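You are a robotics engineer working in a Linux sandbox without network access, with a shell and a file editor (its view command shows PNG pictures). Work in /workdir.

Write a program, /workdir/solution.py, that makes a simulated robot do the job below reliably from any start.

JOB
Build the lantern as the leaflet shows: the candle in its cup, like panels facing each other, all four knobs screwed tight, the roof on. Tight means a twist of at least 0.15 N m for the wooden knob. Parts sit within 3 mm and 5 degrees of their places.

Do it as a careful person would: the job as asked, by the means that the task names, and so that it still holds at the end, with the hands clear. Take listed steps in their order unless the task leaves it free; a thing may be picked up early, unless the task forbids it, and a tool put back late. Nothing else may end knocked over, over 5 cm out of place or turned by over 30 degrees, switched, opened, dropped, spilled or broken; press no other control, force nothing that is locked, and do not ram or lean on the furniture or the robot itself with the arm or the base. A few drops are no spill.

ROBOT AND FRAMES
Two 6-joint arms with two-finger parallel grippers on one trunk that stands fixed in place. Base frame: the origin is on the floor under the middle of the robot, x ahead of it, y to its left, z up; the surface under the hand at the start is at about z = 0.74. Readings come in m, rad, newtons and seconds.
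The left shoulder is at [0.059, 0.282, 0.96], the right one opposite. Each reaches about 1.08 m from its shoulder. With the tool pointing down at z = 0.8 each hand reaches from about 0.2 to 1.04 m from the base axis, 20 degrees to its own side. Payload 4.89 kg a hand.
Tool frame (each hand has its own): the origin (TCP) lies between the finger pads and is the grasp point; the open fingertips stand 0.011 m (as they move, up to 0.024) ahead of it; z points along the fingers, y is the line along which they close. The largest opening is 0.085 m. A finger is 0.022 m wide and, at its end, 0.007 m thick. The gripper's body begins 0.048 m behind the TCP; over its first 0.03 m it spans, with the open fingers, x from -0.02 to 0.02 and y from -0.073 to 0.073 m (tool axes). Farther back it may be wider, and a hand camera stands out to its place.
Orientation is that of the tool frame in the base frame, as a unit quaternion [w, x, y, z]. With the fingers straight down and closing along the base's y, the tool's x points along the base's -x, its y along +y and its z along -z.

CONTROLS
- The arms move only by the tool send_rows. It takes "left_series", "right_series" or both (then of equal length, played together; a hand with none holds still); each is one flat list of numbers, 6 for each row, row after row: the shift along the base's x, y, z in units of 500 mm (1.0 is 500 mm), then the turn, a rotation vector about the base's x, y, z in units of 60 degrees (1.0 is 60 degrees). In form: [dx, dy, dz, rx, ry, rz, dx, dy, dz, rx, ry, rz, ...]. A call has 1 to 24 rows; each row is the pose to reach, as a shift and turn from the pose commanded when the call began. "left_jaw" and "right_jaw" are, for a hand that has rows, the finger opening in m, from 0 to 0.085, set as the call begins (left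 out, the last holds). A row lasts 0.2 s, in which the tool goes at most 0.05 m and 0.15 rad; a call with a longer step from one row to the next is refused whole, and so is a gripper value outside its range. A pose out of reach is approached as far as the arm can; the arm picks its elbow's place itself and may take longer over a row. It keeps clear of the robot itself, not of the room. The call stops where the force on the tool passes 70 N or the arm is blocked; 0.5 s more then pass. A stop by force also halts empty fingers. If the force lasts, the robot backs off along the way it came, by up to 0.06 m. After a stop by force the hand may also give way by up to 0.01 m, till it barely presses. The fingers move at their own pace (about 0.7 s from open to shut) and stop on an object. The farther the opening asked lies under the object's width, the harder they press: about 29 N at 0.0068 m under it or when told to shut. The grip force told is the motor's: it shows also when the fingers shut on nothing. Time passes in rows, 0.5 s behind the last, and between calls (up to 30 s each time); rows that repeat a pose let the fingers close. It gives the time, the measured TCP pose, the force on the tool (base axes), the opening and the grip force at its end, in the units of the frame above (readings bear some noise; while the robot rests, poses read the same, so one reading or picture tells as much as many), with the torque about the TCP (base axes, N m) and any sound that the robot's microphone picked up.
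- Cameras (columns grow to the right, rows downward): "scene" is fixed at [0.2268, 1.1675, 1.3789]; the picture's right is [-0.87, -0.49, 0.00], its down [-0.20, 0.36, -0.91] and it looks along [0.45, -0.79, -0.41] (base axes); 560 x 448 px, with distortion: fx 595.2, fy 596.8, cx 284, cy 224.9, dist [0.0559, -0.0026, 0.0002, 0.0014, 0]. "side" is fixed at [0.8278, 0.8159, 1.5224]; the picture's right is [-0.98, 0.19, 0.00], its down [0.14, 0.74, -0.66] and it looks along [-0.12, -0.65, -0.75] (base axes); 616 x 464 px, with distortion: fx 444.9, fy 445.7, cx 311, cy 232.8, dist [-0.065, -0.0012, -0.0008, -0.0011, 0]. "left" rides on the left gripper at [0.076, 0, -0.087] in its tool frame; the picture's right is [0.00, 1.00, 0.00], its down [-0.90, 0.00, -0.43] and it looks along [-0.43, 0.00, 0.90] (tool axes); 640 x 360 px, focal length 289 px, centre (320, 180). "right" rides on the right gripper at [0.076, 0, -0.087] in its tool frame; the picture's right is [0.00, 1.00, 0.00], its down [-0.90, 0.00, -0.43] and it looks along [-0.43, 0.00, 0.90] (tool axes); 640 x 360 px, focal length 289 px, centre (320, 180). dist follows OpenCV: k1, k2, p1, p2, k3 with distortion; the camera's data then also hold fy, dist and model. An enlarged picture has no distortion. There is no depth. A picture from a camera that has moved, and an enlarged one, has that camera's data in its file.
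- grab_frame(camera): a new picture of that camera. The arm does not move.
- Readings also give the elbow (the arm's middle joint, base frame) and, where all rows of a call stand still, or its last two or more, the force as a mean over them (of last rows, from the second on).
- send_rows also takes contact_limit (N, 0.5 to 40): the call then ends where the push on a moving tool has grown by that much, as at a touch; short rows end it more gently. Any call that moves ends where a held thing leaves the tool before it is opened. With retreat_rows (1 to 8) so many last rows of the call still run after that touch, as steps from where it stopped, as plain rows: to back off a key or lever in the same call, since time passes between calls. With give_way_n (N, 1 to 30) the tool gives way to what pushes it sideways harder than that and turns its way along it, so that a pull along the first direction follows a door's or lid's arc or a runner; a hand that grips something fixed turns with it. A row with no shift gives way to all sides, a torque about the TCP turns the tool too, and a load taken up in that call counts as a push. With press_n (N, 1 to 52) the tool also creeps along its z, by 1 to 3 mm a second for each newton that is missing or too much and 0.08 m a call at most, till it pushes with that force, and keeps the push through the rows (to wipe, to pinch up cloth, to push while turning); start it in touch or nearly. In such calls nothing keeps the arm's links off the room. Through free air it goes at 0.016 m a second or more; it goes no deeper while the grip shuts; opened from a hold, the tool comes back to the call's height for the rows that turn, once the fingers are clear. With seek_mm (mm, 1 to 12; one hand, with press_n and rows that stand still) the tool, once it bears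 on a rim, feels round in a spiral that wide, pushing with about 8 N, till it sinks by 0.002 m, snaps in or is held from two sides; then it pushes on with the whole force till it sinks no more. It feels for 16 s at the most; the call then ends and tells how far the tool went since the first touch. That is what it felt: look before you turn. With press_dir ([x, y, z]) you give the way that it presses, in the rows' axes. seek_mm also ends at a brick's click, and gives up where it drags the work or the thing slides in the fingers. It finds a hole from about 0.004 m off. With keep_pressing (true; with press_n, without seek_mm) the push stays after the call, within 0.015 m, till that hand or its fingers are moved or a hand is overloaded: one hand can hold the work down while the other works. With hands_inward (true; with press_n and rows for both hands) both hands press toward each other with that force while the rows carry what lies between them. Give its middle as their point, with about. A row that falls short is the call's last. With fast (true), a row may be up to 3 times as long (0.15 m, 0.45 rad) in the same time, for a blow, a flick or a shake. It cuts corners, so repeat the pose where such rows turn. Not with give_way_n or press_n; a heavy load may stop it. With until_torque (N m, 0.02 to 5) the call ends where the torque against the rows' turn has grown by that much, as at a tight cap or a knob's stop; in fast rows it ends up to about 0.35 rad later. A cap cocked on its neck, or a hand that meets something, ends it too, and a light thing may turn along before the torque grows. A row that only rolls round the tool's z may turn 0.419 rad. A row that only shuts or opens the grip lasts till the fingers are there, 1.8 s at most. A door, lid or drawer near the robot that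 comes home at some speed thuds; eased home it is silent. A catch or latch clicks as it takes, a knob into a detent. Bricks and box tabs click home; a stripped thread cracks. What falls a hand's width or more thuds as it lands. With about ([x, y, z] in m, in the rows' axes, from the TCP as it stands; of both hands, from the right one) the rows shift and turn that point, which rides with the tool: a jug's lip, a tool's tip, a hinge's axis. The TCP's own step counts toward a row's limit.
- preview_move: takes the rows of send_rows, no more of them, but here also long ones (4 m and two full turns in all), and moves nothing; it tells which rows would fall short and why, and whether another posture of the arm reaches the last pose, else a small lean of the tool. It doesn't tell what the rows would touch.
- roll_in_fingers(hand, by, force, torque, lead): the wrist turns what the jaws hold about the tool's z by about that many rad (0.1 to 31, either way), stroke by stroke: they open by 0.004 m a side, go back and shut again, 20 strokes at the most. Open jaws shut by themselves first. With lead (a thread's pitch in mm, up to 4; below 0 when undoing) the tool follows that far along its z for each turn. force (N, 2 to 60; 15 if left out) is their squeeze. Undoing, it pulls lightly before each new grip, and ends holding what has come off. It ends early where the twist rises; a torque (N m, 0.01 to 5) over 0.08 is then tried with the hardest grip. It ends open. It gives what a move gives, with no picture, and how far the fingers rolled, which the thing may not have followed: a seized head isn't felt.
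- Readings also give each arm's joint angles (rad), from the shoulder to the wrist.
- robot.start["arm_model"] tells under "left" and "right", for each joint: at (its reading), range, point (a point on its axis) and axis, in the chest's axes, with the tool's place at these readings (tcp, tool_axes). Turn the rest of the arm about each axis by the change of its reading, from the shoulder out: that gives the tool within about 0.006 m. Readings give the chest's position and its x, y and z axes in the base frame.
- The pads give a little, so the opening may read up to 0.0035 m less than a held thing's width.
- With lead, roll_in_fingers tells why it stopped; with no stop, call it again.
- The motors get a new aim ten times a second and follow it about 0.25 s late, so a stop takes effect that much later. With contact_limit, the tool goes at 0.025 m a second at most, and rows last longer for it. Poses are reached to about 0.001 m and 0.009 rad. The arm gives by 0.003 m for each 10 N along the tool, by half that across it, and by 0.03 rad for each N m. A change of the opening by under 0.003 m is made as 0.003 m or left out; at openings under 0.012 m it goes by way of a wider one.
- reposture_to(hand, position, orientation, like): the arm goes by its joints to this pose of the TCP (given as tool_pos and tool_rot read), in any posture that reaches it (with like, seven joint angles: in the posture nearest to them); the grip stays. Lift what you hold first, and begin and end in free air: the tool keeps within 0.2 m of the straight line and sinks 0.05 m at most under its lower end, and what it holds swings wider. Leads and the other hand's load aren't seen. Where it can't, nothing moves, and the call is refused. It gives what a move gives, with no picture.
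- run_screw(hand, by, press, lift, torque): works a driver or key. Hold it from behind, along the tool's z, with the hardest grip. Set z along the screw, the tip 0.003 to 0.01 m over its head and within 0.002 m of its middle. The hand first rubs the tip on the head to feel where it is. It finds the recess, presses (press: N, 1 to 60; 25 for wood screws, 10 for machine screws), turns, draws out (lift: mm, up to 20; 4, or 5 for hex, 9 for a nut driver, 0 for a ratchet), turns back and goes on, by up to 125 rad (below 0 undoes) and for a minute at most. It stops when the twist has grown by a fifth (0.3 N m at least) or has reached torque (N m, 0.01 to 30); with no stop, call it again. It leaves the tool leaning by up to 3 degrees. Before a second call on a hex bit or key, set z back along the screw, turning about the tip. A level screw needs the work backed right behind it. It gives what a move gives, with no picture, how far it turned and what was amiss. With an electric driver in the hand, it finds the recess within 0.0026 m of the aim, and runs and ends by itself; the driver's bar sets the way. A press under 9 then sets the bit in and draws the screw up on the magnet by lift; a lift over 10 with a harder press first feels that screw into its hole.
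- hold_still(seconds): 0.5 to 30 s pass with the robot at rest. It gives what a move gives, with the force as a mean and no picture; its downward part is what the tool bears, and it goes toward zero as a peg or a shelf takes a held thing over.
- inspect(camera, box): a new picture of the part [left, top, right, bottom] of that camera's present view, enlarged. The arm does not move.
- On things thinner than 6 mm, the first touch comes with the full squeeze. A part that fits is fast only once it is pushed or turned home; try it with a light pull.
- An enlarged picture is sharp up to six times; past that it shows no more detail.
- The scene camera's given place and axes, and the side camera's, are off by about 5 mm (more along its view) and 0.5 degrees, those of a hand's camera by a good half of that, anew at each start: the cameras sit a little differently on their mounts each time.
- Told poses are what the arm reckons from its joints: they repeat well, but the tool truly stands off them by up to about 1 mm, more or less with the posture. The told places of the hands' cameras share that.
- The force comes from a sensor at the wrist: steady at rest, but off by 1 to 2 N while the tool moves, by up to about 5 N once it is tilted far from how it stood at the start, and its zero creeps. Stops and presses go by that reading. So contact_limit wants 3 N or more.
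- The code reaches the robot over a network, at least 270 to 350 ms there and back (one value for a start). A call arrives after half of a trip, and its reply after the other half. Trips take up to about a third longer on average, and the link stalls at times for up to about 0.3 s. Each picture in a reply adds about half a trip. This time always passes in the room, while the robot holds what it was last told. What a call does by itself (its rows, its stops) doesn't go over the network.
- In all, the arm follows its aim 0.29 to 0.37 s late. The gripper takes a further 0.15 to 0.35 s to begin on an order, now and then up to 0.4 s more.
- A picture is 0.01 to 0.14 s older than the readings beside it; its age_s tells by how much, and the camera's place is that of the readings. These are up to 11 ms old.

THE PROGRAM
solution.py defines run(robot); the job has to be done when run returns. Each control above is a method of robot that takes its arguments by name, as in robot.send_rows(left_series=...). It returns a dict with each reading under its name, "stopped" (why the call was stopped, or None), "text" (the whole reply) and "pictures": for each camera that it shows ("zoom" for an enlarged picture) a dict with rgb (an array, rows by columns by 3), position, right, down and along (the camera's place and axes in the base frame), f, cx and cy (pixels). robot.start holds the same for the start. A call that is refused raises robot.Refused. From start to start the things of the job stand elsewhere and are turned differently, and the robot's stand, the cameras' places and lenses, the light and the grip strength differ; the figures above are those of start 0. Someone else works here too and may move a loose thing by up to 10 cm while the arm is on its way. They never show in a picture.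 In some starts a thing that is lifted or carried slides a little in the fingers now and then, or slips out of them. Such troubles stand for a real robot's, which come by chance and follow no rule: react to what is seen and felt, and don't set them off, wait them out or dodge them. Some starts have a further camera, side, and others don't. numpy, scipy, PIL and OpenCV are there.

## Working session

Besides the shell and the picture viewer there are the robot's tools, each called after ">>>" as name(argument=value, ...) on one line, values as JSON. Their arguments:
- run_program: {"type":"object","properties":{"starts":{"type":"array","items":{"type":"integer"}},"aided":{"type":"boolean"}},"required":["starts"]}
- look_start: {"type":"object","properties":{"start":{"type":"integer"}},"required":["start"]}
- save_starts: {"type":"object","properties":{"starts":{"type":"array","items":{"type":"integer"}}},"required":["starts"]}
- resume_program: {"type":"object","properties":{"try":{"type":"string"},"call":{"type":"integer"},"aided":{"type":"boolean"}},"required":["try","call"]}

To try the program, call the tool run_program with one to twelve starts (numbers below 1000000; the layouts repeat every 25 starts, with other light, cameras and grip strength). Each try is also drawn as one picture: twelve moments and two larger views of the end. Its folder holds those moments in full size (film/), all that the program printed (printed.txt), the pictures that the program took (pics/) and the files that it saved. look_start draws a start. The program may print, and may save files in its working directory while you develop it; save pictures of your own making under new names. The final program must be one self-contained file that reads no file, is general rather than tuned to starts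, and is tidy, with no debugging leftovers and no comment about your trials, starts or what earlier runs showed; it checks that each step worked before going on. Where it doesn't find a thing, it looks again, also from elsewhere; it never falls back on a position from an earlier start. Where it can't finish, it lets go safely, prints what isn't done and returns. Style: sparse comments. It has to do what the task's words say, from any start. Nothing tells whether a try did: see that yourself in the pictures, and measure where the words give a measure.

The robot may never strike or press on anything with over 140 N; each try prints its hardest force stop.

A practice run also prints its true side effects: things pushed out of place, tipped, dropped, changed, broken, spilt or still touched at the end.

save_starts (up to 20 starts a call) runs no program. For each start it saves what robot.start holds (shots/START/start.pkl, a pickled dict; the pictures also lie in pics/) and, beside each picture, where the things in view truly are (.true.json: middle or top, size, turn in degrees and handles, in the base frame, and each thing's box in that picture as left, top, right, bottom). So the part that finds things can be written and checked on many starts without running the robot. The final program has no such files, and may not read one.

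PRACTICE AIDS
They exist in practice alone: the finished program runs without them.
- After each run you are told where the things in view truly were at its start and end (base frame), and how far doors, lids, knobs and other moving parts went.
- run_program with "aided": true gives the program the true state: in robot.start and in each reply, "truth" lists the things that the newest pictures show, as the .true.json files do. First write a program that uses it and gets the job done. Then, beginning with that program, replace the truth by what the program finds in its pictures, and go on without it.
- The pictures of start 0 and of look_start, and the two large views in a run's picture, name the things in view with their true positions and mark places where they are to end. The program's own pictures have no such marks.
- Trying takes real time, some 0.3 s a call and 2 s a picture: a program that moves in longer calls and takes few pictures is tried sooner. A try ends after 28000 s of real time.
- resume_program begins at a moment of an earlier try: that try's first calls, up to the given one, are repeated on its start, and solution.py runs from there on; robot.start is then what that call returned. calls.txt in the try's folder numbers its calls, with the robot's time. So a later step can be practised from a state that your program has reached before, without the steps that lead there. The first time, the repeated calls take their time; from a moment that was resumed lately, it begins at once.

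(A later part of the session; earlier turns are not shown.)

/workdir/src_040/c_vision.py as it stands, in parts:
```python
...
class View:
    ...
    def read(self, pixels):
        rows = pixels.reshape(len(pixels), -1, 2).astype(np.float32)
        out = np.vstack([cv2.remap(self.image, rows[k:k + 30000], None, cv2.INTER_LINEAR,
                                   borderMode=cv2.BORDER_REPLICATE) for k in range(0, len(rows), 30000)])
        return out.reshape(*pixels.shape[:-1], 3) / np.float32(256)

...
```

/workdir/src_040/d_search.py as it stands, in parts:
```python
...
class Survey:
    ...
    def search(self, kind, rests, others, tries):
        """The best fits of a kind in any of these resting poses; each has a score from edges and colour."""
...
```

```bash
cd /workdir && sed -n 219,250p runs/047_start111/log.txt | cut -c1-230; echo ...; sed -n 315,332p runs/047_start111/log.txt | cut -c1-230; echo ...;  sed -n 745,830p runs/047_start111/log.txt | grep -v TEXT | cut -c1-200; grep -n "STEPS = " -A14 src/*.py; grep -n "PROBES =" -A3 src/*.py
```

```text
#149 ===== post cpu 45 rss 300
#149 plan post left (867.5 347.9 843.7|156.9 t0.1) -> (712.8 97.5 865.5|136.9 t0.2) 0.02
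#150 L (867.7 348.5 899.5|156.7 t0.3) w40.0 F[-0.1, 0.1, 0.2] T[-0.01, -0.01, 0.02] rows 13 {'left_jaw': 0.04} (867.5 347.9 899.6|156.9 t0.1)
#151   measure post (867.8 347.8 739.8|65.3 t0.1) <0.39 -0.33 0.19|-0.01 0.01 -1.63> q 0.85 n 365
#152 L (867.5 346.8 845.2|155.2 t0.3) w40.0 F[-0.3, 0.7, 0.9] T[-0.1, -0.04, 0.02] rows 6 {'contact_limit': 6} (867.9 347.6 843.9|155.3 t0.1)
#153 L (867.6 347.0 845.1|155.2 t0.3) w24.1 F[-0.1, 0.8, 0.4] T[-0.09, -0.02, 0.02] rows 1 {'left_jaw': 0.0} (867.5 346.8 845.2|155.2 t0.3)
#153   width 0.0241
#154 L (867.6 346.9 869.2|155.2 t0.4) w24.1 F[0.0, 0.5, 0.0] T[-0.08, 0.0, -0.01] rows 4 {} (867.6 347.0 870.1|155.2 t0.3)
#155 L (787.4 387.9 1018.7|150.5 t0.1) w24.1 F[0.2, 0.5, 0.7] T[-0.07, 0.05, 0.01] rows 22 {} (787.4 387.8 1018.7|150.2 t0.2)
#156 L (658.5 240.4 1020.8|141.9 t0.2) w24.1 F[0.1, 0.2, 0.0] T[-0.06, 0.02, 0.02] rows 22 {} (658.8 240.9 1021.1|141.9 t0.1)
#157 L (712.6 98.0 1020.8|136.6 t0.3) w24.1 F[0.2, 0.4, 0.5] T[-0.07, 0.04, 0.01] rows 14 {} (712.8 97.5 1020.7|136.9 t0.1)
#158 L (713.3 97.5 1020.8|136.6 t0.3) w24.1 F[0.1, -0.3, 0.1] T[0.03, 0.01, 0.01] rows 1 {} (712.6 98.0 1020.8|136.6 t0.3)
#160   grip post <-0.28 -0.26 -0.75|0.13 -0.03 0.20> q 0.72 0.72 n 338
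#160   lantern (714.8 19.9 738.4|46.9 t0.1) <-0.11 -1.19 -0.92|-0.06 -0.09 0.00> q 0.72 n 1324
#160   near <-0.09 0.44 0.17|0.07 0.03 -0.11> q 0.55 n 176
#161 L (713.4 97.4 1021.8|137.1 t0.4) w24.1 F[-0.2, 0.3, -0.4] T[-0.06, -0.03, 0.0] rows 2 {} (713.3 97.6 1020.7|137.1 t0.3)
#162 L (712.1 97.2 995.3|137.1 t0.4) w24.1 F[0.0, 0.0, 1.0] T[-0.02, 0.01, 0.02] rows 5 {'contact_limit': 9} (712.1 97.2 995.8|137.1 t0.4)
#162   over <0.12 -0.15 130.16|-0.24 -0.15 0.05>
#163 L (712.2 97.5 982.4|137.1 t0.4) w24.1 F[0.4, 0.4, 0.4] T[-0.08, 0.06, 0.03] rows 14 {'contact_limit': 6} (712.2 97.1 982.3|137.1 t0.4)
#163   probe [0. 0. 0.] below rim 10.7 ok
#164 L (711.6 97.9 872.4|137.1 t0.4) w24.1 F[-0.5, 0.2, 0.4] T[-0.04, -0.09, 0.03] rows 19 {'contact_limit': 9} (712.0 97.7 872.4|137.1 t0.4)
#164   over <-0.38 0.55 7.26|-0.24 -0.15 0.05>
#165 TEXT ["stopped in row 10 (left hand): the force on the tool changed by as much as was asked; the commanded pose now lies on the row's line, as far along as the tool got"]
#165 L (712.1 97.8 867.1|137.1 t0.4) w24.1 F[0.1, -0.1, 1.7] T[0.01, 0.05, 0.02] STOP[stopped in row 10 (left hand): the force on the tool changed by as much as was asked; the commanded pose now lies on the row's line, as far alon
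#165   probe [0. 0. 0.] below rim 2.0 no
#166 L (712.0 97.9 872.8|137.1 t0.3) w24.1 F[-0.5, 0.5, -0.2] T[-0.07, -0.08, 0.0] rows 3 {'contact_limit': 15} (712.1 97.8 873.1|137.1 t0.4)
#167 L (713.4 96.9 873.0|137.1 t0.1) w24.1 F[-2.3, 2.3, 0.7] T[0.0, 0.05, 0.0] rows 1 {'contact_limit': 9} (713.5 96.5 872.8|137.1 t0.3)
#167   over <1.10 -0.10 7.86|-0.05 0.03 0.05>
#168 TEXT ["stopped in row 8 (left hand): the force on the tool changed by as much as was asked; the commanded pose now lies on the row's line, as far along as the tool got"]
#168 L (713.3 97.2 869.9|137.1 t0.0) w24.1 F[-0.7, 0.5, 0.4] T[-0.05, 0.0, 0.0] STOP[stopped in row 8 (left hand): the force on the tool changed by as much as was asked; the commanded pose now lies on the row's line, as far along 
#168   probe [-1.  0.  0.] below rim -0.8 no
#169 L (713.3 97.1 871.9|137.1 t0.1) w24.1 F[-3.0, 3.2, -1.4] T[-0.16, -0.05, 0.0] rows 2 {'contact_limit': 15} (713.3 97.2 872.9|137.1 t0.0)
...
#201   probe [2. 0. 0.] below rim 1.9 no
#202 L (711.0 99.3 1019.2|137.0 t0.5) w24.1 F[-0.4, 0.0, -0.1] T[-0.01, -0.05, 0.0] rows 16 {'contact_limit': 20} (712.8 98.3 1019.1|137.0 t0.4)
#203 L (712.5 96.5 1018.6|136.9 t0.2) w24.1 F[-0.4, 1.0, 0.3] T[-0.15, -0.06, 0.0] rows 3 {} (712.3 96.6 1019.0|137.1 t0.2)
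#204 L (712.5 96.5 1018.7|136.9 t0.2) w24.1 F[-0.5, 0.7, 0.2] T[-0.11, -0.07, 0.0] rows 1 {} (712.5 96.5 1018.6|136.9 t0.2)
#206   grip post <-0.04 0.17 0.01|-0.10 -0.03 -0.05> q 0.71 0.70 n 339
#206   lantern (715.2 21.7 738.4|47.4 t0.1) <0.33 1.78 -0.05|0.05 0.01 0.50> q 0.72 n 1326
#206   near <-0.40 0.40 0.25|0.05 -0.01 0.02> q 0.56 n 173
#207 L (712.5 96.5 1018.6|138.1 t0.2) w24.1 F[-0.2, 0.5, 0.4] T[-0.08, -0.03, 0.0] rows 2 {} (712.5 96.8 1018.5|138.0 t0.1)
#208 L (711.8 98.6 997.0|138.1 t0.2) w24.1 F[-0.4, 0.4, 0.7] T[-0.07, -0.05, 0.02] rows 4 {'contact_limit': 9} (711.7 98.6 996.6|138.1 t0.2)
#208   over <0.36 0.19 131.76|0.08 -0.07 0.05>
#209 L (711.7 98.7 981.9|137.9 t0.1) w24.1 F[-0.8, 0.2, 0.4] T[-0.05, -0.12, 0.02] rows 15 {'contact_limit': 6} (711.8 98.6 982.0|138.1 t0.2)
#209   probe [0. 0. 0.] below rim 11.3 ok
#210 L (711.9 98.9 872.0|137.9 t0.1) w24.1 F[-0.2, 0.1, 0.2] T[-0.03, -0.03, 0.02] rows 19 {'contact_limit': 9} (711.9 98.6 871.9|137.9 t0.1)
#210   over <0.39 0.29 6.76|-0.02 -0.03 -0.06>
#211 TEXT ["stopped in row 9 (left hand): the force on the tool changed by as much as was asked; the commanded pose now lies on the row's line, as far along as the tool got"]
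#211 L (711.8 98.5 867.0|137.9 t0.1) w24.1 F[-0.1, -0.1, 1.7] T[-0.04, 0.0, 0.01] STOP[stopped in row 9 (left hand): the force on the tool changed by as much as was asked; the commanded pose now lies on the row's line, as far alon
#211   probe [0. 0. 0.] below rim 2.2 no
#212 L (711.7 98.7 873.0|137.9 t0.1) w24.1 F[0.2, 0.3, -0.8] T[-0.05, 0.04, 0.0] rows 3 {'contact_limit': 15} (711.8 98.5 873.0|137.9 t0.1)
...
#427 L (706.3 100.7 872.3|139.5 t0.4) w24.1 F[-1.1, 5.9, -2.2] T[0.0, -0.09, 0.02] rows 2 {'contact_limit': 15} (707.5 100.9 874.2|139.5 t0.1)
#428 L (707.7 100.8 874.9|139.5 t0.3) w24.1 F[-2.8, 3.8, -1.6] T[-0.03, -0.05, 0.01] rows 1 {'contact_limit': 9} (708.4 101.6 874.3|139.5 t0.4)
#428   over <0.24 -0.80 9.68|0.27 0.35 0.22>
#429 L (707.6 100.9 868.5|139.5 t0.2) w24.1 F[-2.9, 2.9, -0.2] T[0.04, -0.1, 0.02] STOP[stopped in row 11 (left hand): the force on the tool changed by as much as was asked; the commanded pose now lie
#429   probe [-1.  0.  0.] below rim 0.7 no
#430 L (707.9 99.4 1020.2|139.4 t0.2) w24.1 F[0.0, -0.1, 0.7] T[0.0, 0.02, 0.0] rows 16 {'contact_limit': 20} (707.6 100.9 1019.2|139.5 t0.2)
#430 SETBACK the post does not go in
#431 L (660.2 263.5 1020.6|146.6 t0.0) w24.1 F[-0.3, 0.0, 0.1] T[-0.01, -0.02, 0.01] rows 22 {} (659.4 263.6 1020.1|146.8 t0.1)
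#432 L (825.8 361.3 1015.5|154.2 t0.1) w24.1 F[-0.2, -0.2, 0.5] T[0.0, -0.02, 0.0] rows 22 {} (826.4 361.7 1015.8|154.2 t0.2)
#433 L (868.2 348.3 874.8|155.6 t0.6) w24.1 F[-0.4, 0.2, 0.6] T[-0.03, -0.04, 0.02] rows 14 {} (867.7 347.8 874.4|155.6 t0.3)
#434   grip post <-0.16 0.04 0.05|-0.03 -0.06 -0.07> q 0.82 0.80 n 339
#435 L (867.5 347.6 866.3|155.6 t0.6) w24.1 F[-0.7, 0.0, 0.6] T[-0.02, -0.07, 0.01] rows 1 {} (867.6 347.8 866.4|155.5 t0.2)
#436 L (867.6 347.6 866.2|155.5 t0.3) w24.1 F[0.2, -0.4, 1.5] T[0.04, 0.03, 0.01] rows 2 {} (867.5 347.6 866.3|155.6 t0.2)
#437 L (867.6 347.6 866.2|155.6 t0.7) w24.1 F[0.5, 0.3, 0.1] T[-0.06, 0.1, 0.01] rows 2 {} (867.6 347.6 866.2|155.5 t0.3)
#438 L (867.0 348.3 849.2|155.6 t0.7) w24.1 F[-0.2, 0.3, 0.4] T[-0.06, -0.01, 0.02] rows 3 {'contact_limit': 7} (867.5 347.8 849.2|155.6 t0.7)
#439 L (867.2 348.2 845.1|155.6 t0.7) w24.1 F[0.2, -0.2, 0.7] T[-0.02, 0.04, 0.01] STOP[stopped in row 10 (left hand): the force on the tool changed by as much as was asked; the commanded pose now lie
#439   lowered <-1.19 1.57 0.70|0.66 0.41 0.15>
#440 L (867.2 348.2 845.1|155.6 t0.7) w32.8 F[0.3, -0.2, 0.2] T[0.01, 0.06, 0.02] rows 1 {'left_jaw': 0.033} (867.2 348.2 845.1|155.6 t0.7)
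#441 L (867.3 348.2 894.0|155.6 t0.6) w32.8 F[-0.1, -0.2, 0.8] T[0.02, 0.01, 0.0] rows 3 {} (867.2 348.2 895.1|155.6 t0.7)
#442 L (600.0 399.7 1050.8|-154.9 t0.3) w85.0 F[0.1, -0.1, 1.0] T[0.0, 0.03, 0.0] rows 10 {'left_jaw': 0.085} (600.0 400.0 1050.0|-155.0 t0.0)
#444 L (780.3 499.6 1050.3|135.0 t0.2) w85.0 F[0.3, -0.8, 0.9] T[0.1, 0.06, 0.0] rows 13 {'left_jaw': 0.085} (780.0 500.0 1050.0|135.0 t0.0)
#446 L (779.8 299.1 1050.6|135.0 t0.3) w85.0 F[0.4, 0.0, 1.0] T[0.0, 0.09, 0.01] rows 8 {'left_jaw': 0.085} (780.0 300.0 1050.0|135.0 t0.0)
#448 L (750.2 99.5 1050.6|135.0 t0.3) w85.0 F[0.6, 1.3, 0.6] T[-0.19, 0.1, 0.0] rows 8 {'left_jaw': 0.085} (750.0 100.0 1050.0|135.0 t0.0)
#450 L (760.0 119.9 1050.7|-155.0 t35.1) w85.0 F[-0.5, 0.4, 1.2] T[-0.06, 0.05, -0.09] rows 15 {'left_jaw': 0.085} (760.0 120.0 1050.0|-155.0 t35.0)
#452 L (749.7 49.3 1050.4|-85.4 t0.1) w85.0 F[0.6, -0.3, 0.9] T[0.04, 0.11, 0.0] rows 15 {'left_jaw': 0.085} (750.0 50.0 1050.0|-85.0 t0.0)
#454 L (780.3 250.3 1050.3|-84.9 t0.3) w85.0 F[0.3, -0.8, 1.1] T[0.1, 0.05, 0.0] rows 8 {'left_jaw': 0.085} (780.0 250.0 1050.0|-85.0 t0.0)
#456 L (799.9 449.8 1049.8|-84.9 t0.2) w85.0 F[-0.5, -0.4, 1.0] T[0.05, -0.06, 0.01] rows 8 {'left_jaw': 0.085} (800.0 450.0 1050.0|-85.0 t0.0)
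#458 L (780.0 419.7 1050.4|-175.2 t35.4) w85.0 F[0.4, 0.6, 0.5] T[-0.03, 0.12, -0.06] rows 17 {'left_jaw': 0.085} (780.0 420.0 1050.0|-175.0 t35.0)
#460 L (450.0 419.8 1100.7|-179.8 t0.3) w85.0 F[0.3, 0.5, 0.4] T[-0.09, 0.07, 0.01] rows 11 {} (450.0 420.0 1100.0|180.0 t0.0)
#461 R (600.5 -399.9 1050.1|154.7 t0.3) w85.3 F[0.2, 0.0, 0.9] T[0.0, 0.06, 0.04] rows 7 {'right_jaw': 0.085} (600.0 -400.0 1050.0|155.0 t0.0)
#463 R (780.7 -500.1 1049.6|-134.6 t0.1) w85.3 F[0.3, -0.4, 0.7] T[0.07, 0.05, 0.04] rows 13 {'right_jaw': 0.085} (780.0 -500.0 1050.0|-135.0 t0.0)
#465 R (780.9 -300.0 1050.3|-135.2 t0.3) w85.3 F[0.8, 0.5, 1.1] T[-0.05, 0.13, 0.03] rows 7 {'right_jaw': 0.085} (780.0 -300.0 1050.0|-135.0 t0.0)
#467 R (750.9 -99.7 1049.5|-135.2 t0.2) w85.3 F[0.3, 0.0, 1.2] T[-0.01, 0.07, 0.05] rows 8 {'right_jaw': 0.085} (750.0 -100.0 1050.0|-135.0 t0.0)
#469 R (760.8 -120.7 1050.0|155.5 t34.6) w85.3 F[0.7, 0.4, 0.0] T[-0.04, 0.17, 0.0] rows 15 {'right_jaw': 0.085} (760.0 -120.0 1050.0|155.0 t35.0)
#471 R (750.0 -50.2 1050.4|85.1 t0.3) w85.3 F[0.5, 0.9, 0.5] T[-0.11, 0.08, 0.04] rows 15 {'right_jaw': 0.085} (750.0 -50.0 1050.0|85.0 t0.0)
#473 R (780.6 -250.0 1049.5|85.1 t0.3) w85.3 F[0.3, 0.1, 0.5] T[-0.01, 0.07, 0.05] rows 8 {'right_jaw': 0.085} (780.0 -250.0 1050.0|85.0 t0.0)
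#475 R (800.4 -450.2 1049.9|85.1 t0.3) w85.3 F[0.3, 0.7, 0.9] T[-0.09, 0.08, 0.03] rows 8 {'right_jaw': 0.085} (800.0 -450.0 1050.0|85.0 t0.0)
#477 R (780.9 -420.3 1050.0|174.9 t34.8) w85.3 F[0.8, 0.3, 0.9] T[-0.03, 0.23, 0.01] rows 17 {'right_jaw': 0.085} (780.0 -420.0 1050.0|175.0 t35.0)
#478   lantern (713.7 26.0 739.6|49.5 t0.1) <0.49 0.42 1.27|-0.03 0.04 -0.44> q 0.59 n 8348
#478   slot arched panel (760.7 216.0 744.9|90.0 t0.2) 0.55 0.72
#478   slot crossed panel (802.8 216.4 745.2|89.9 t0.2) 0.6 0.63
#478   slot arched panel (845.1 216.3 744.3|89.8 t0.2) 0.51 0.64
#478   slot crossed panel (887.5 216.2 744.2|89.9 t0.2) 0.52 0.64
#478   found arched panel (760.7 216.0 744.9|90.0 t0.2) standing 0.58
#478   found arched panel (845.1 216.3 744.3|89.8 t0.2) standing 0.51
#478   slot arched panel (760.7 216.0 744.9|90.0 t0.2) 0.55 0.72
#478   slot crossed panel (802.8 216.4 745.2|89.9 t0.2) 0.6 0.63
#478   slot arched panel (845.1 216.3 744.3|89.8 t0.2) 0.51 0.64
#478   slot crossed panel (887.5 216.2 744.2|89.9 t0.2) 0.52 0.64
#478   found crossed panel (802.8 216.4 745.2|89.9 t0.2) standing 0.59
#478   found crossed panel (887.5 216.2 744.2|89.9 t0.2) standing 0.52
#478   found top frame (977.5 -300.4 740.6|84.2 t0.1) standing 0.56
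#478   found roof (972.0 -490.9 740.1|30.3 t0.0) standing 0.48
#478   found post (866.4 349.9 740.7|67.0 t0.1) standing 0.59
#478   found post (922.2 370.8 739.3|22.9 t0.0) standing 0.51
#478   found knob (671.2 -251.4 739.6|29.1 t0.0) standing 0.46
#478   found knob (671.9 -113.4 740.4|15.7 t0.0) standing 0.45
#478   found knob (879.4 -159.4 740.8|24.7 t0.0) standing 0.44
#478   found knob (1000.5 -163.9 741.5|13.0 t0.0) standing 0.38
#478 ===== post cpu 65 rss 300
#478 plan post left (866.6 349.6 844.8|157.0 t0.1) -> (790.3 32.0 865.4|139.5 t0.1) 0.02
#479 R (450.0 -419.7 1099.6|180.0 t0.3) w85.3 F[0.4, 0.2, 0.7] T[-0.01, 0.09, 0.03] rows 11 {} (450.0 -420.0 1100.0|180.0 t0.0)
#480 L (866.7 348.5 899.5|157.0 t0.3) w40.0 F[0.8, 0.0, 1.0] T[-0.01, 0.14, 0.01] rows 16 {'left_jaw': 0.04} (866.5 349.6 900.7|157.0 t0.1)
#481   measure post (866.6 349.8 740.3|65.4 t0.1) <0.13 -0.07 -0.44|-0.02 -0.02 -1.59> q 0.83 n 365
#482 L (866.7 349.5 844.8|155.5 t0.3) w40.0 F[-0.3, -0.3, 1.2] T[0.03, -0.03, 0.01] rows 6 {'contact_limit': 6} (866.7 349.6 844.3|155.4 t0.1)
#483 L (866.7 349.5 844.8|155.5 t0.3) w24.1 F[-0.6, 0.2, 1.2] T[-0.02, -0.07, 0.01] rows 1 {'left_jaw': 0.0} (866.7 349.5 844.8|155.5 t0.3)
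#483   width 0.0241
#484 L (867.1 350.1 870.3|155.5 t0.3) w24.1 F[0.3, -0.8, 0.6] T[0.1, 0.06, 0.01] rows 4 {} (866.7 349.5 869.8|155.5 t0.3)
#485 L (734.9 331.2 1015.2|151.9 t0.2) w24.1 F[0.2, 0.4, 0.2] T[-0.05, 0.06, 0.01] rows 22 {} (735.3 331.4 1015.8|152.2 t0.2)
#486 L (695.2 171.3 1018.6|143.3 t0.4) w24.1 F[-0.2, 0.0, -0.1] T[-0.01, -0.01, 0.02] rows 22 {} (695.7 171.6 1018.8|143.0 t0.3)
#487 L (790.9 32.8 1020.2|139.4 t0.3) w24.1 F[-0.2, 0.3, 0.6] T[-0.05, 0.01, 0.0] rows 15 {} (790.3 31.9 1019.9|139.5 t0.3)
#488 L (790.8 32.7 1020.4|139.5 t0.3) w24.1 F[-0.2, 0.1, 0.6] T[-0.02, 0.01, 0.01] rows 1 {} (790.9 32.8 1020.2|139.4 t0.3)
#490   grip post <-0.61 -0.43 0.17|0.23 0.15 0.18> q 0.69 0.69 n 314
#490   lantern (713.5 26.7 739.6|49.4 t0.1) <-0.21 0.71 0.01|0.09 -0.07 -0.03> q 0.67 n 1070
#490   near <0.06 -0.15 0.12|0.03 0.02 0.06> q 0.59 n 125
#491 L (790.8 32.6 1020.3|139.5 t0.2) w24.1 F[0.2, 0.2, 0.1] T[-0.03, 0.06, 0.02] rows 2 {} (790.8 32.7 1019.9|139.4 t0.3)
#492 L (789.2 32.5 997.2|139.5 t0.2) w24.1 F[0.2, -0.1, 0.4] T[0.0, 0.07, 0.02] rows 4 {'contact_limit': 9} (789.4 32.6 997.3|139.5 t0.2)
#492   over <-0.14 -0.42 130.90|-0.08 -0.04 -0.17>
#493 L (789.3 32.4 983.6|139.5 t0.2) w24.1 F[0.4, -0.5, 0.4] T[0.06, 0.09, 0.03] rows 14 {'contact_limit': 6} (789.2 32.6 983.2|139.5 t0.2)
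#493   probe [0. 0. 0.] below rim 10.7 ok
#494 L (789.6 32.6 873.2|139.5 t0.2) w24.1 F[-0.1, 0.4, 1.3] T[-0.07, 0.02, 0.03] rows 19 {'contact_limit': 9} (789.5 32.8 873.6|139.5 t0.2)
#494   over <0.26 -0.32 6.90|-0.08 -0.04 -0.17>
#495 L (789.8 32.5 867.0|139.5 t0.2) w24.1 F[0.6, -0.3, 1.2] T[0.03, 0.1, 0.02] STOP[stopped in row 12 (left hand): the force on the tool changed by as much as was asked; the commanded pose now lies o
src/g_job.py:25:STEPS = {CUP: Step([site(z=BOARD - 4)], [4], BASE),
src/g_job.py-26-         CANDLE: Step([site(z=BOARD)], [14], CUP),
src/g_job.py-27-         POST: Step([site(x, y, POST_FOOT) for x, y in RODS], [ROD_TOP - POST_FOOT, 4], BASE),
src/g_job.py-28-         ARCHED: Step(SIDES, [FRAME_FOOT - BOARD], POST),
src/g_job.py-29-         CROSSED: Step(SIDES, [FRAME_FOOT - BOARD], POST),
src/g_job.py-30-         FRAME: Step([site(z=FRAME_FOOT)], [ROD_TOP - FRAME_FOOT], BASE),
src/g_job.py-31-         KNOB: Step([site(x, y, FRAME_TOP) for x, y in RODS], [ROD_TOP - FRAME_TOP], BASE),
src/g_job.py-32-         ROOF: Step([site(z=FRAME_TOP - 7)], [7], FRAME)}
src/g_job.py-33-PROBES = sorted(box(range(-2, 3), range(-2, 3), [0]) * MM, key=norm)[:13]
src/g_job.py-34-GROOVE_PROBES = box([0], (0, 0.5, -0.5, 1, -1), [0]) * MM
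src/g_job.py-35-
src/g_job.py-36-
src/g_job.py-37-def leeway(rim):
src/g_job.py-38-    """How far a part's height may be misjudged before it is unclear on which side of a rim it is."""
src/g_job.py-39-    return np.clip(0.6 * rim, 2.4 * MM, 7.5 * MM)
src/g_job.py:33:PROBES = sorted(box(range(-2, 3), range(-2, 3), [0]) * MM, key=norm)[:13]
src/g_job.py:34:GROOVE_PROBES = box([0], (0, 0.5, -0.5, 1, -1), [0]) * MM
src/g_job.py-35-
src/g_job.py-36-
src/g_job.py-37-def leeway(rim):
```

```bash
cd /workdir && cat > dev/rims.py <<'E'
import glob,re,numpy as np,sys,collections
R=collections.defaultdict(list)
for d in sorted(glob.glob('/workdir/runs/0*_start*')):
    run=d.split('/')[-1]
    if int(run[:3])<int(sys.argv[1]): continue
    try: L=open(d+'/log.txt').read().splitlines()
    except: continue
    kind=None; seq=[]; z=None
    def flush():
        global seq
        if seq: R[kind].append((run,seq))
        seq=[]
    for l in L:
        if '=====' in l: flush(); kind=l.split('===== ')[1].split(' cpu')[0]
        if '  lantern (' in l: z=float(l.split('(')[1].split('|')[0].split()[2])
        if '  probe' in l:
            v=float(re.search(r'below rim (\S+)',l)[1]); seq.append((v,z))
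    flush()
for kind in ('cup','post','roof'):
    fin=np.array([s[-1] for r,s in R[kind]])
    print(kind,len(fin),np.percentile(fin[:,0],[0,1,5,25,50,75,95,99,100]).round(1),'z',np.percentile(fin[:,1],[0,1,5,25,50,75,95,99,100]).round(1),'corr',np.corrcoef(fin.T)[0,1].round(2),'sd',fin[:,0].std().round(2),'sd fixed z',(fin[:,0]-fin[:,1]).std().round(2))
    for r,s in R[kind]:
        if len(s)>(2 if kind=='post' else 1): print('   ',r,[v for v,z in s][:30],s[-1][1])
E
python3 dev/rims.py 16; grep -h "SETBACK" runs/0[2-4]*/log.txt | sed 's/#[0-9]* //' | sort | uniq -c | sort -rn; grep -n "def measure_lantern" -A32 src/g_job.py; grep -n "^IN_PLACE\|^RESTING\|^SEATED" src/*.py
```

```text
     54 SETBACK Traceback (most recent call last):
     34 SETBACK the post slipped out of the fingers
     21 SETBACK the knob slipped out of the fingers
     17 SETBACK the knob is not where it was
     14 SETBACK tipped
     14 SETBACK the cup slipped out of the fingers
     14 SETBACK no way is clear to move the post
     13 SETBACK the roof slipped out of the fingers
     13 SETBACK the crossed panel slipped out of the fingers
      9 SETBACK the top frame slipped out of the fingers
      9 SETBACK the arched panel slipped out of the fingers
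      8 SETBACK the candle is not where it was
      5 SETBACK the fingers met something on their way to the arched panel
      5 SETBACK the cup is not where it was
      5 SETBACK the candle does not go in
      4 SETBACK the cup does not go in
      4 SETBACK the crossed panel does not go in
      4 SETBACK the candle slipped out of the fingers
      4 SETBACK no knob is found
      3 SETBACK the post is not where it was
      3 SETBACK the left hand was stopped (stopped in row 5 (left hand): the force on the tool changed by as much as was asked; the commanded pose now lies on the row's line, as far along as the tool got)
      3 SETBACK the crossed panel is not where it was
      3 SETBACK the candle is not seen clearly
      3 SETBACK no way is clear to move the crossed panel
      3 SETBACK no way is clear to move the candle
      3 SETBACK a knob does not get tight
      2 SETBACK the post does not go in
      2 SETBACK the fingers did not get the knob
      2 SETBACK the candle does not come to rest as it should
      2 SETBACK no post is found
      1 SETBACK the roof is not where it was
      1 SETBACK the base slipped out of the fingers
      1 SETBACK the base is not where it was
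      1 SETBACK no way is clear to move the knob
227:    def measure_lantern(self, views, reach=5 * MM, swing=2 * DEG, slack=0.0, least=0.28):
228-        """Finds the base anew, with all that is built on it; a shift under slack is put down to a poor view."""
229-        scene = self.scene
230-        parts = scene.built(FRAME, KNOB, ROOF) or scene.built(*STEPS)
231-        whole = joined([(BASE.shape, np.eye(4))] + [(part.shape, part.seat) for part in parts])
232-        others = self.surroundings(scene.base, *parts)
233-        upright = shift(*scene.base.pose[:2, 3], TABLE) @ rot_z(heading(scene.base.pose))
234-        fit = locate(views, whole, upright, reach, swing, others)
235-        change = norm(fit.pose[:2, 3] - upright[:2, 3])
236-        dbg('  lantern', fit.pose, offset(scene.base.pose, fit.pose), 'q %.2f n %d' % (fit.quality, fit.count))  # dbg
237-        dbg_draw('lantern', views, [(whole, fit.pose)], others)  # dbg
238-        if fit.quality < least + 0.1 * (change > 2.5 * MM) or fit.count < 25:
239-            raise Trouble("the lantern is not where it was")
240-        if change > slack:
241-            scene.put(scene.base, fit.pose)
242-
243-    def measure_grip(self, hand, views):
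244-        """Finds how the held thing sits in the fingers."""
245-        thing, views = hand.held, [view.in_tool() for view in views]
246-        slid = [Fit(views, thing.shape, shift(x * MM, 0, z * MM) @ hand.grip, SLID, reach=1.2 * MM, prior=hand.grip)
247-                for x in (-2.3, 0, 2.3) for z in range(-12, 13, 2)]
248-        fit = max(slid, key=lambda fit: fit.quality - 0.04 * (norm(offset(hand.grip, fit.pose)[:3]) > 2.5 * MM))
249-        swings = [rot_y(angle * DEG) @ hand.grip for angle in range(-20, 21)]
250-        swung = best_guess(views, thing.shape, swings, grid(14 * MM, MM, (1, 0, 0), (0, 0, 1)), MM, [])[0]
251-        swung = Fit(views, thing.shape, swung, SWUNG)
252-        if swung.quality > (1.15 if thing.form is thing.kind else 1.02) * fit.quality:
253-            fit = swung
254-        dbg('  grip', thing.kind.name, offset(hand.grip, fit.pose), 'q %.2f %.2f n %d' % (fit.quality, swung.quality, fit.count))  # dbg
255-        dbg_draw('grip', views[::-1], [(thing.shape, fit.pose)], [])  # dbg
256-        if fit.quality > 0.25:
257-            hand.grip = fit.pose
258-
259-    # ------------------------------------------------ taking and setting down
src/c_vision.py:6:RESTING = np.array([0.02, 0.02, 0.001, 0.002, 0.002, 0.3])
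src/g_job.py:11:IN_PLACE = np.array([0.001, 0.001, 0.0006, 0.002, 0.002, 0.01])
src/g_job.py:12:SEATED = np.array([0.002, 0.002, 0.003, 0.01, 0.01, 0.05])Traceback (most recent call last):
  File "/workdir/dev/rims.py", line 14, in <module>
    if '=====' in l: flush(); kind=l.split('===== ')[1].split(' cpu')[0]
                                   ~~~~~~~~~~~~~~~~~^^^
IndexError: list index out of range
```

```bash
cd /workdir && sed -i "s/if '=====' in l: flush()/if '===== ' in l: flush()/" dev/rims.py && python3 dev/rims.py 24 | cut -c1-260
```

```text
cup 84 [-2.1 -2.   2.7  3.1  3.3  3.5  3.8  4.   4.4] z [739.  739.1 740.1 740.7 741.2 741.5 742.  742.3 742.8] corr 0.67 sd 1.02 sd fixed z 0.76
    030_start78 [1.6, 1.8, 1.8, 1.6, 1.7, 1.7, 1.7, 1.8, -2.2, 1.9, -2.1, -2.0, -2.0, 1.7, 1.6, 1.7, 1.5, 1.6, 1.7, 1.9, -2.3, -2.1, 1.5, -2.3, 1.6, -2.4, 1.8, 1.9, 1.8, 1.8] 739.3
    030_start78 [1.5, 1.5, -1.8, -2.2, -2.5, -2.2, 1.5, -2.2, 1.4, 1.5, -2.4, -0.4, -2.5, 1.7, 1.6, 1.4, 1.6, -1.5, -1.8, 1.7, -2.2, -2.1, -1.6, -2.5, -2.3, -2.2, 1.6, 1.8, 1.8, 1.8] 739.1
    030_start78 [1.7, 1.5, 1.5, 1.5, -1.8, 1.5, 1.6, -2.4, -2.2, 1.6, -2.2, -2.3, -2.3, 1.5, 1.4, 1.6, 1.6, 1.5, -1.9, 1.8, -2.3, 1.4, -0.9, -2.1, 1.5, 1.3, 1.6, 1.8, 1.5, 1.7] 739.0
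    030_start78 [1.6, 1.6, 1.6, 1.4, 1.7, -0.9, 1.6, -2.3, 1.8, -1.5, -1.7, -2.4, -1.5, 1.7, 1.7, -0.1, 1.7, 1.7, 1.8, 1.8, 1.8, -2.0, -0.7, -2.1, -2.2, -1.9, 1.6, 1.4, -2.1, -1.9] 739.1
    047_start109 [-0.2, -0.3, 1.0, -1.0, 1.1, 0.2, -0.6, 2.7] 740.3
    047_start112 [0.9, 0.7, 0.5, 0.4, 3.4] 741.7
post 319 [-5.  -0.5  2.7  3.3  3.6  3.9  4.4 11.1 12. ] z [738.  739.3 739.9 740.5 740.9 741.3 741.9 742.3 742.5] corr 0.21 sd 1.37 sd fixed z 1.39
    024_start37 [-0.1, 10.8, 4.2] 740.9
    024_start50 [-1.0, 11.8, 3.2] 739.9
    027_start53 [-0.6, 11.3, 3.6] 740.5
    029_start73 [-1.0, 10.5, 3.3] 739.9
    030_start82 [11.3, 0.9, 3.4] 740.5
    030_start83 [11.1, -0.4, -0.4, 3.8] 740.4
    030_start84 [11.6, 0.9, 0.9, -1.9, 1.2, 1.4, -1.7, -1.3, 1.4, 1.5, -1.6, 0.7, -1.6, -2.8, 10.2, 3.5] 741.5
    031_start88 [-0.4, -0.5, 10.8, -0.3, -0.3, -0.2, -0.3, -0.1, -0.2, -0.3, 0.2, -0.4, -0.4, -1.8, -3.7, -0.4, 10.8, -0.4, -0.1, -0.3, -0.8, -0.0, -0.1, -0.2, -0.0, -0.1, -0.2, -2.4, -2.7, -0.1] 740.8
    031_start89 [11.0, 0.1, -0.7, -0.5, -0.5, -0.5, -0.5, -0.2, -0.5, -0.3, 3.2] 741.3
    031_start91 [10.8, -0.3, -0.2, -0.2, -0.0, 3.8] 741.1
    031_start91 [0.8, 0.5, 0.6, 10.5, 0.8, -1.7, 0.9, 0.7, 0.9, -1.0, 1.0, 0.8, 0.2, 0.9, 0.9, 0.9, -0.8, 11.1, 0.7, 0.7, 0.7, 0.7, 0.4, 0.5, 0.7, 0.8, -1.2, -2.2, 1.0, 0.8] 740.9
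    031_start91 [10.5, 0.7, 0.5, 0.6, 0.5, 0.5, 0.6, 0.6, 0.6, 0.7, -0.7, 0.8, 0.6, -3.2, -1.1, 9.8, 0.7, 0.8, 0.7, 1.0, 1.4, 0.5, 0.6, 0.9, -2.3, -4.1, 11.4, 0.4, 1.1, 0.4] 740.6
    031_start94 [10.5, -0.5, 3.7] 740.5
    034_start87 [11.0, 0.7, 0.9, 0.7, 0.7, 0.7, 0.9, 0.7, 0.8, -2.3, -1.6, -3.2, 0.7] 740.9
    037_start88 [11.8, 2.3, 2.4] 739.3
    037_start91 [10.4, -1.0, -1.3, -1.3, -1.3, -1.2, -1.2, -1.3, -1.5, -1.3, -1.4, -1.4, 2.7] 739.9
    037_start94 [-0.3, 11.2, 4.2] 741.7
    041_start106 [-1.2, -1.4, 10.7, 3.1] 741.6
    047_start111 [10.7, 2.0, -0.8, -0.3, 2.0, 2.0, 2.0, -0.6, 1.9, 2.1, 2.2, -0.7, 2.0, 1.9, 11.3, 2.2, 2.1, 2.2, 2.2, 2.2, 2.0, -0.7, 2.1, 2.0, -0.5, -0.8, -2.5, -0.6, 11.9, 1.7] 738.3
    047_start111 [11.1, 1.9, 1.8, 1.7, 2.0, 1.7, 1.7, 1.9, 1.8, 1.8, -1.5, 1.8, 11.4, 1.7, 1.7, 1.8, 1.7, 1.7, 1.8, 1.9, 1.7, 1.6, -1.0, -4.2, 2.0] 738.0
    047_start114 [-0.3, -0.4, -0.1, 10.7, 3.8] 740.8
    047_start115 [10.8, -0.5, -0.6, -2.7, -0.7, -0.5, -0.6, -3.5, -0.6, -0.6, -0.5, -2.2, -0.5, -0.6, 10.4, 2.9] 740.5
roof 51 [6.9 7.  7.  7.4 7.5 7.7 8.  8.  8. ] z [740.1 740.1 740.4 741.  741.4 741.8 742.2 742.4 742.6] corr 0.15 sd 0.3 sd fixed z 0.57
```

```bash
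cd /workdir && cat >> dev/rims.py <<'E'
print()
for kind in ('cup','post'):
    fin=np.array([max((x for x in s if x[0]<6),default=(0,0)) for r,s in R[kind]])
    fin=fin[fin[:,0]>1.55]
    a,b=np.polyfit(fin[:,1]-741,fin[:,0],1)
    print(kind,len(fin),'slope',a.round(2),b.round(2))
    for w in (0,0.3,0.5,0.7,1):
        v=fin[:,0]-w*(fin[:,1]-741)
        print('  w',w,'sd',v.std().round(2),np.percentile(v,[0,1,5,50,95,99,100]).round(1))
E
python3 dev/rims.py 24 | tail -13
```

```text
cup 84 slope 0.44 3.23
  w 0 sd 0.42 [1.8 1.9 2.7 3.3 3.8 4.  4.4]
  w 0.3 sd 0.31 [2.4 2.5 2.6 3.3 3.6 3.8 4.3]
  w 0.5 sd 0.3 [2.4 2.4 2.8 3.2 3.7 3.9 4.2]
  w 0.7 sd 0.34 [2.2 2.3 2.6 3.2 3.8 4.  4.1]
  w 1 sd 0.48 [1.9 2.1 2.3 3.2 4.  4.2 4.2]
post 306 slope 0.42 3.66
  w 0 sd 0.46 [2.  2.5 2.8 3.6 4.3 4.5 4.6]
  w 0.3 sd 0.38 [2.4 2.8 3.  3.7 4.2 4.5 4.7]
  w 0.5 sd 0.38 [2.1 2.9 3.1 3.7 4.3 4.5 4.8]
  w 0.7 sd 0.42 [1.9 2.7 3.  3.7 4.4 4.7 4.9]
  w 1 sd 0.53 [1.6 2.5 2.8 3.8 4.7 4.9 5.1]
```

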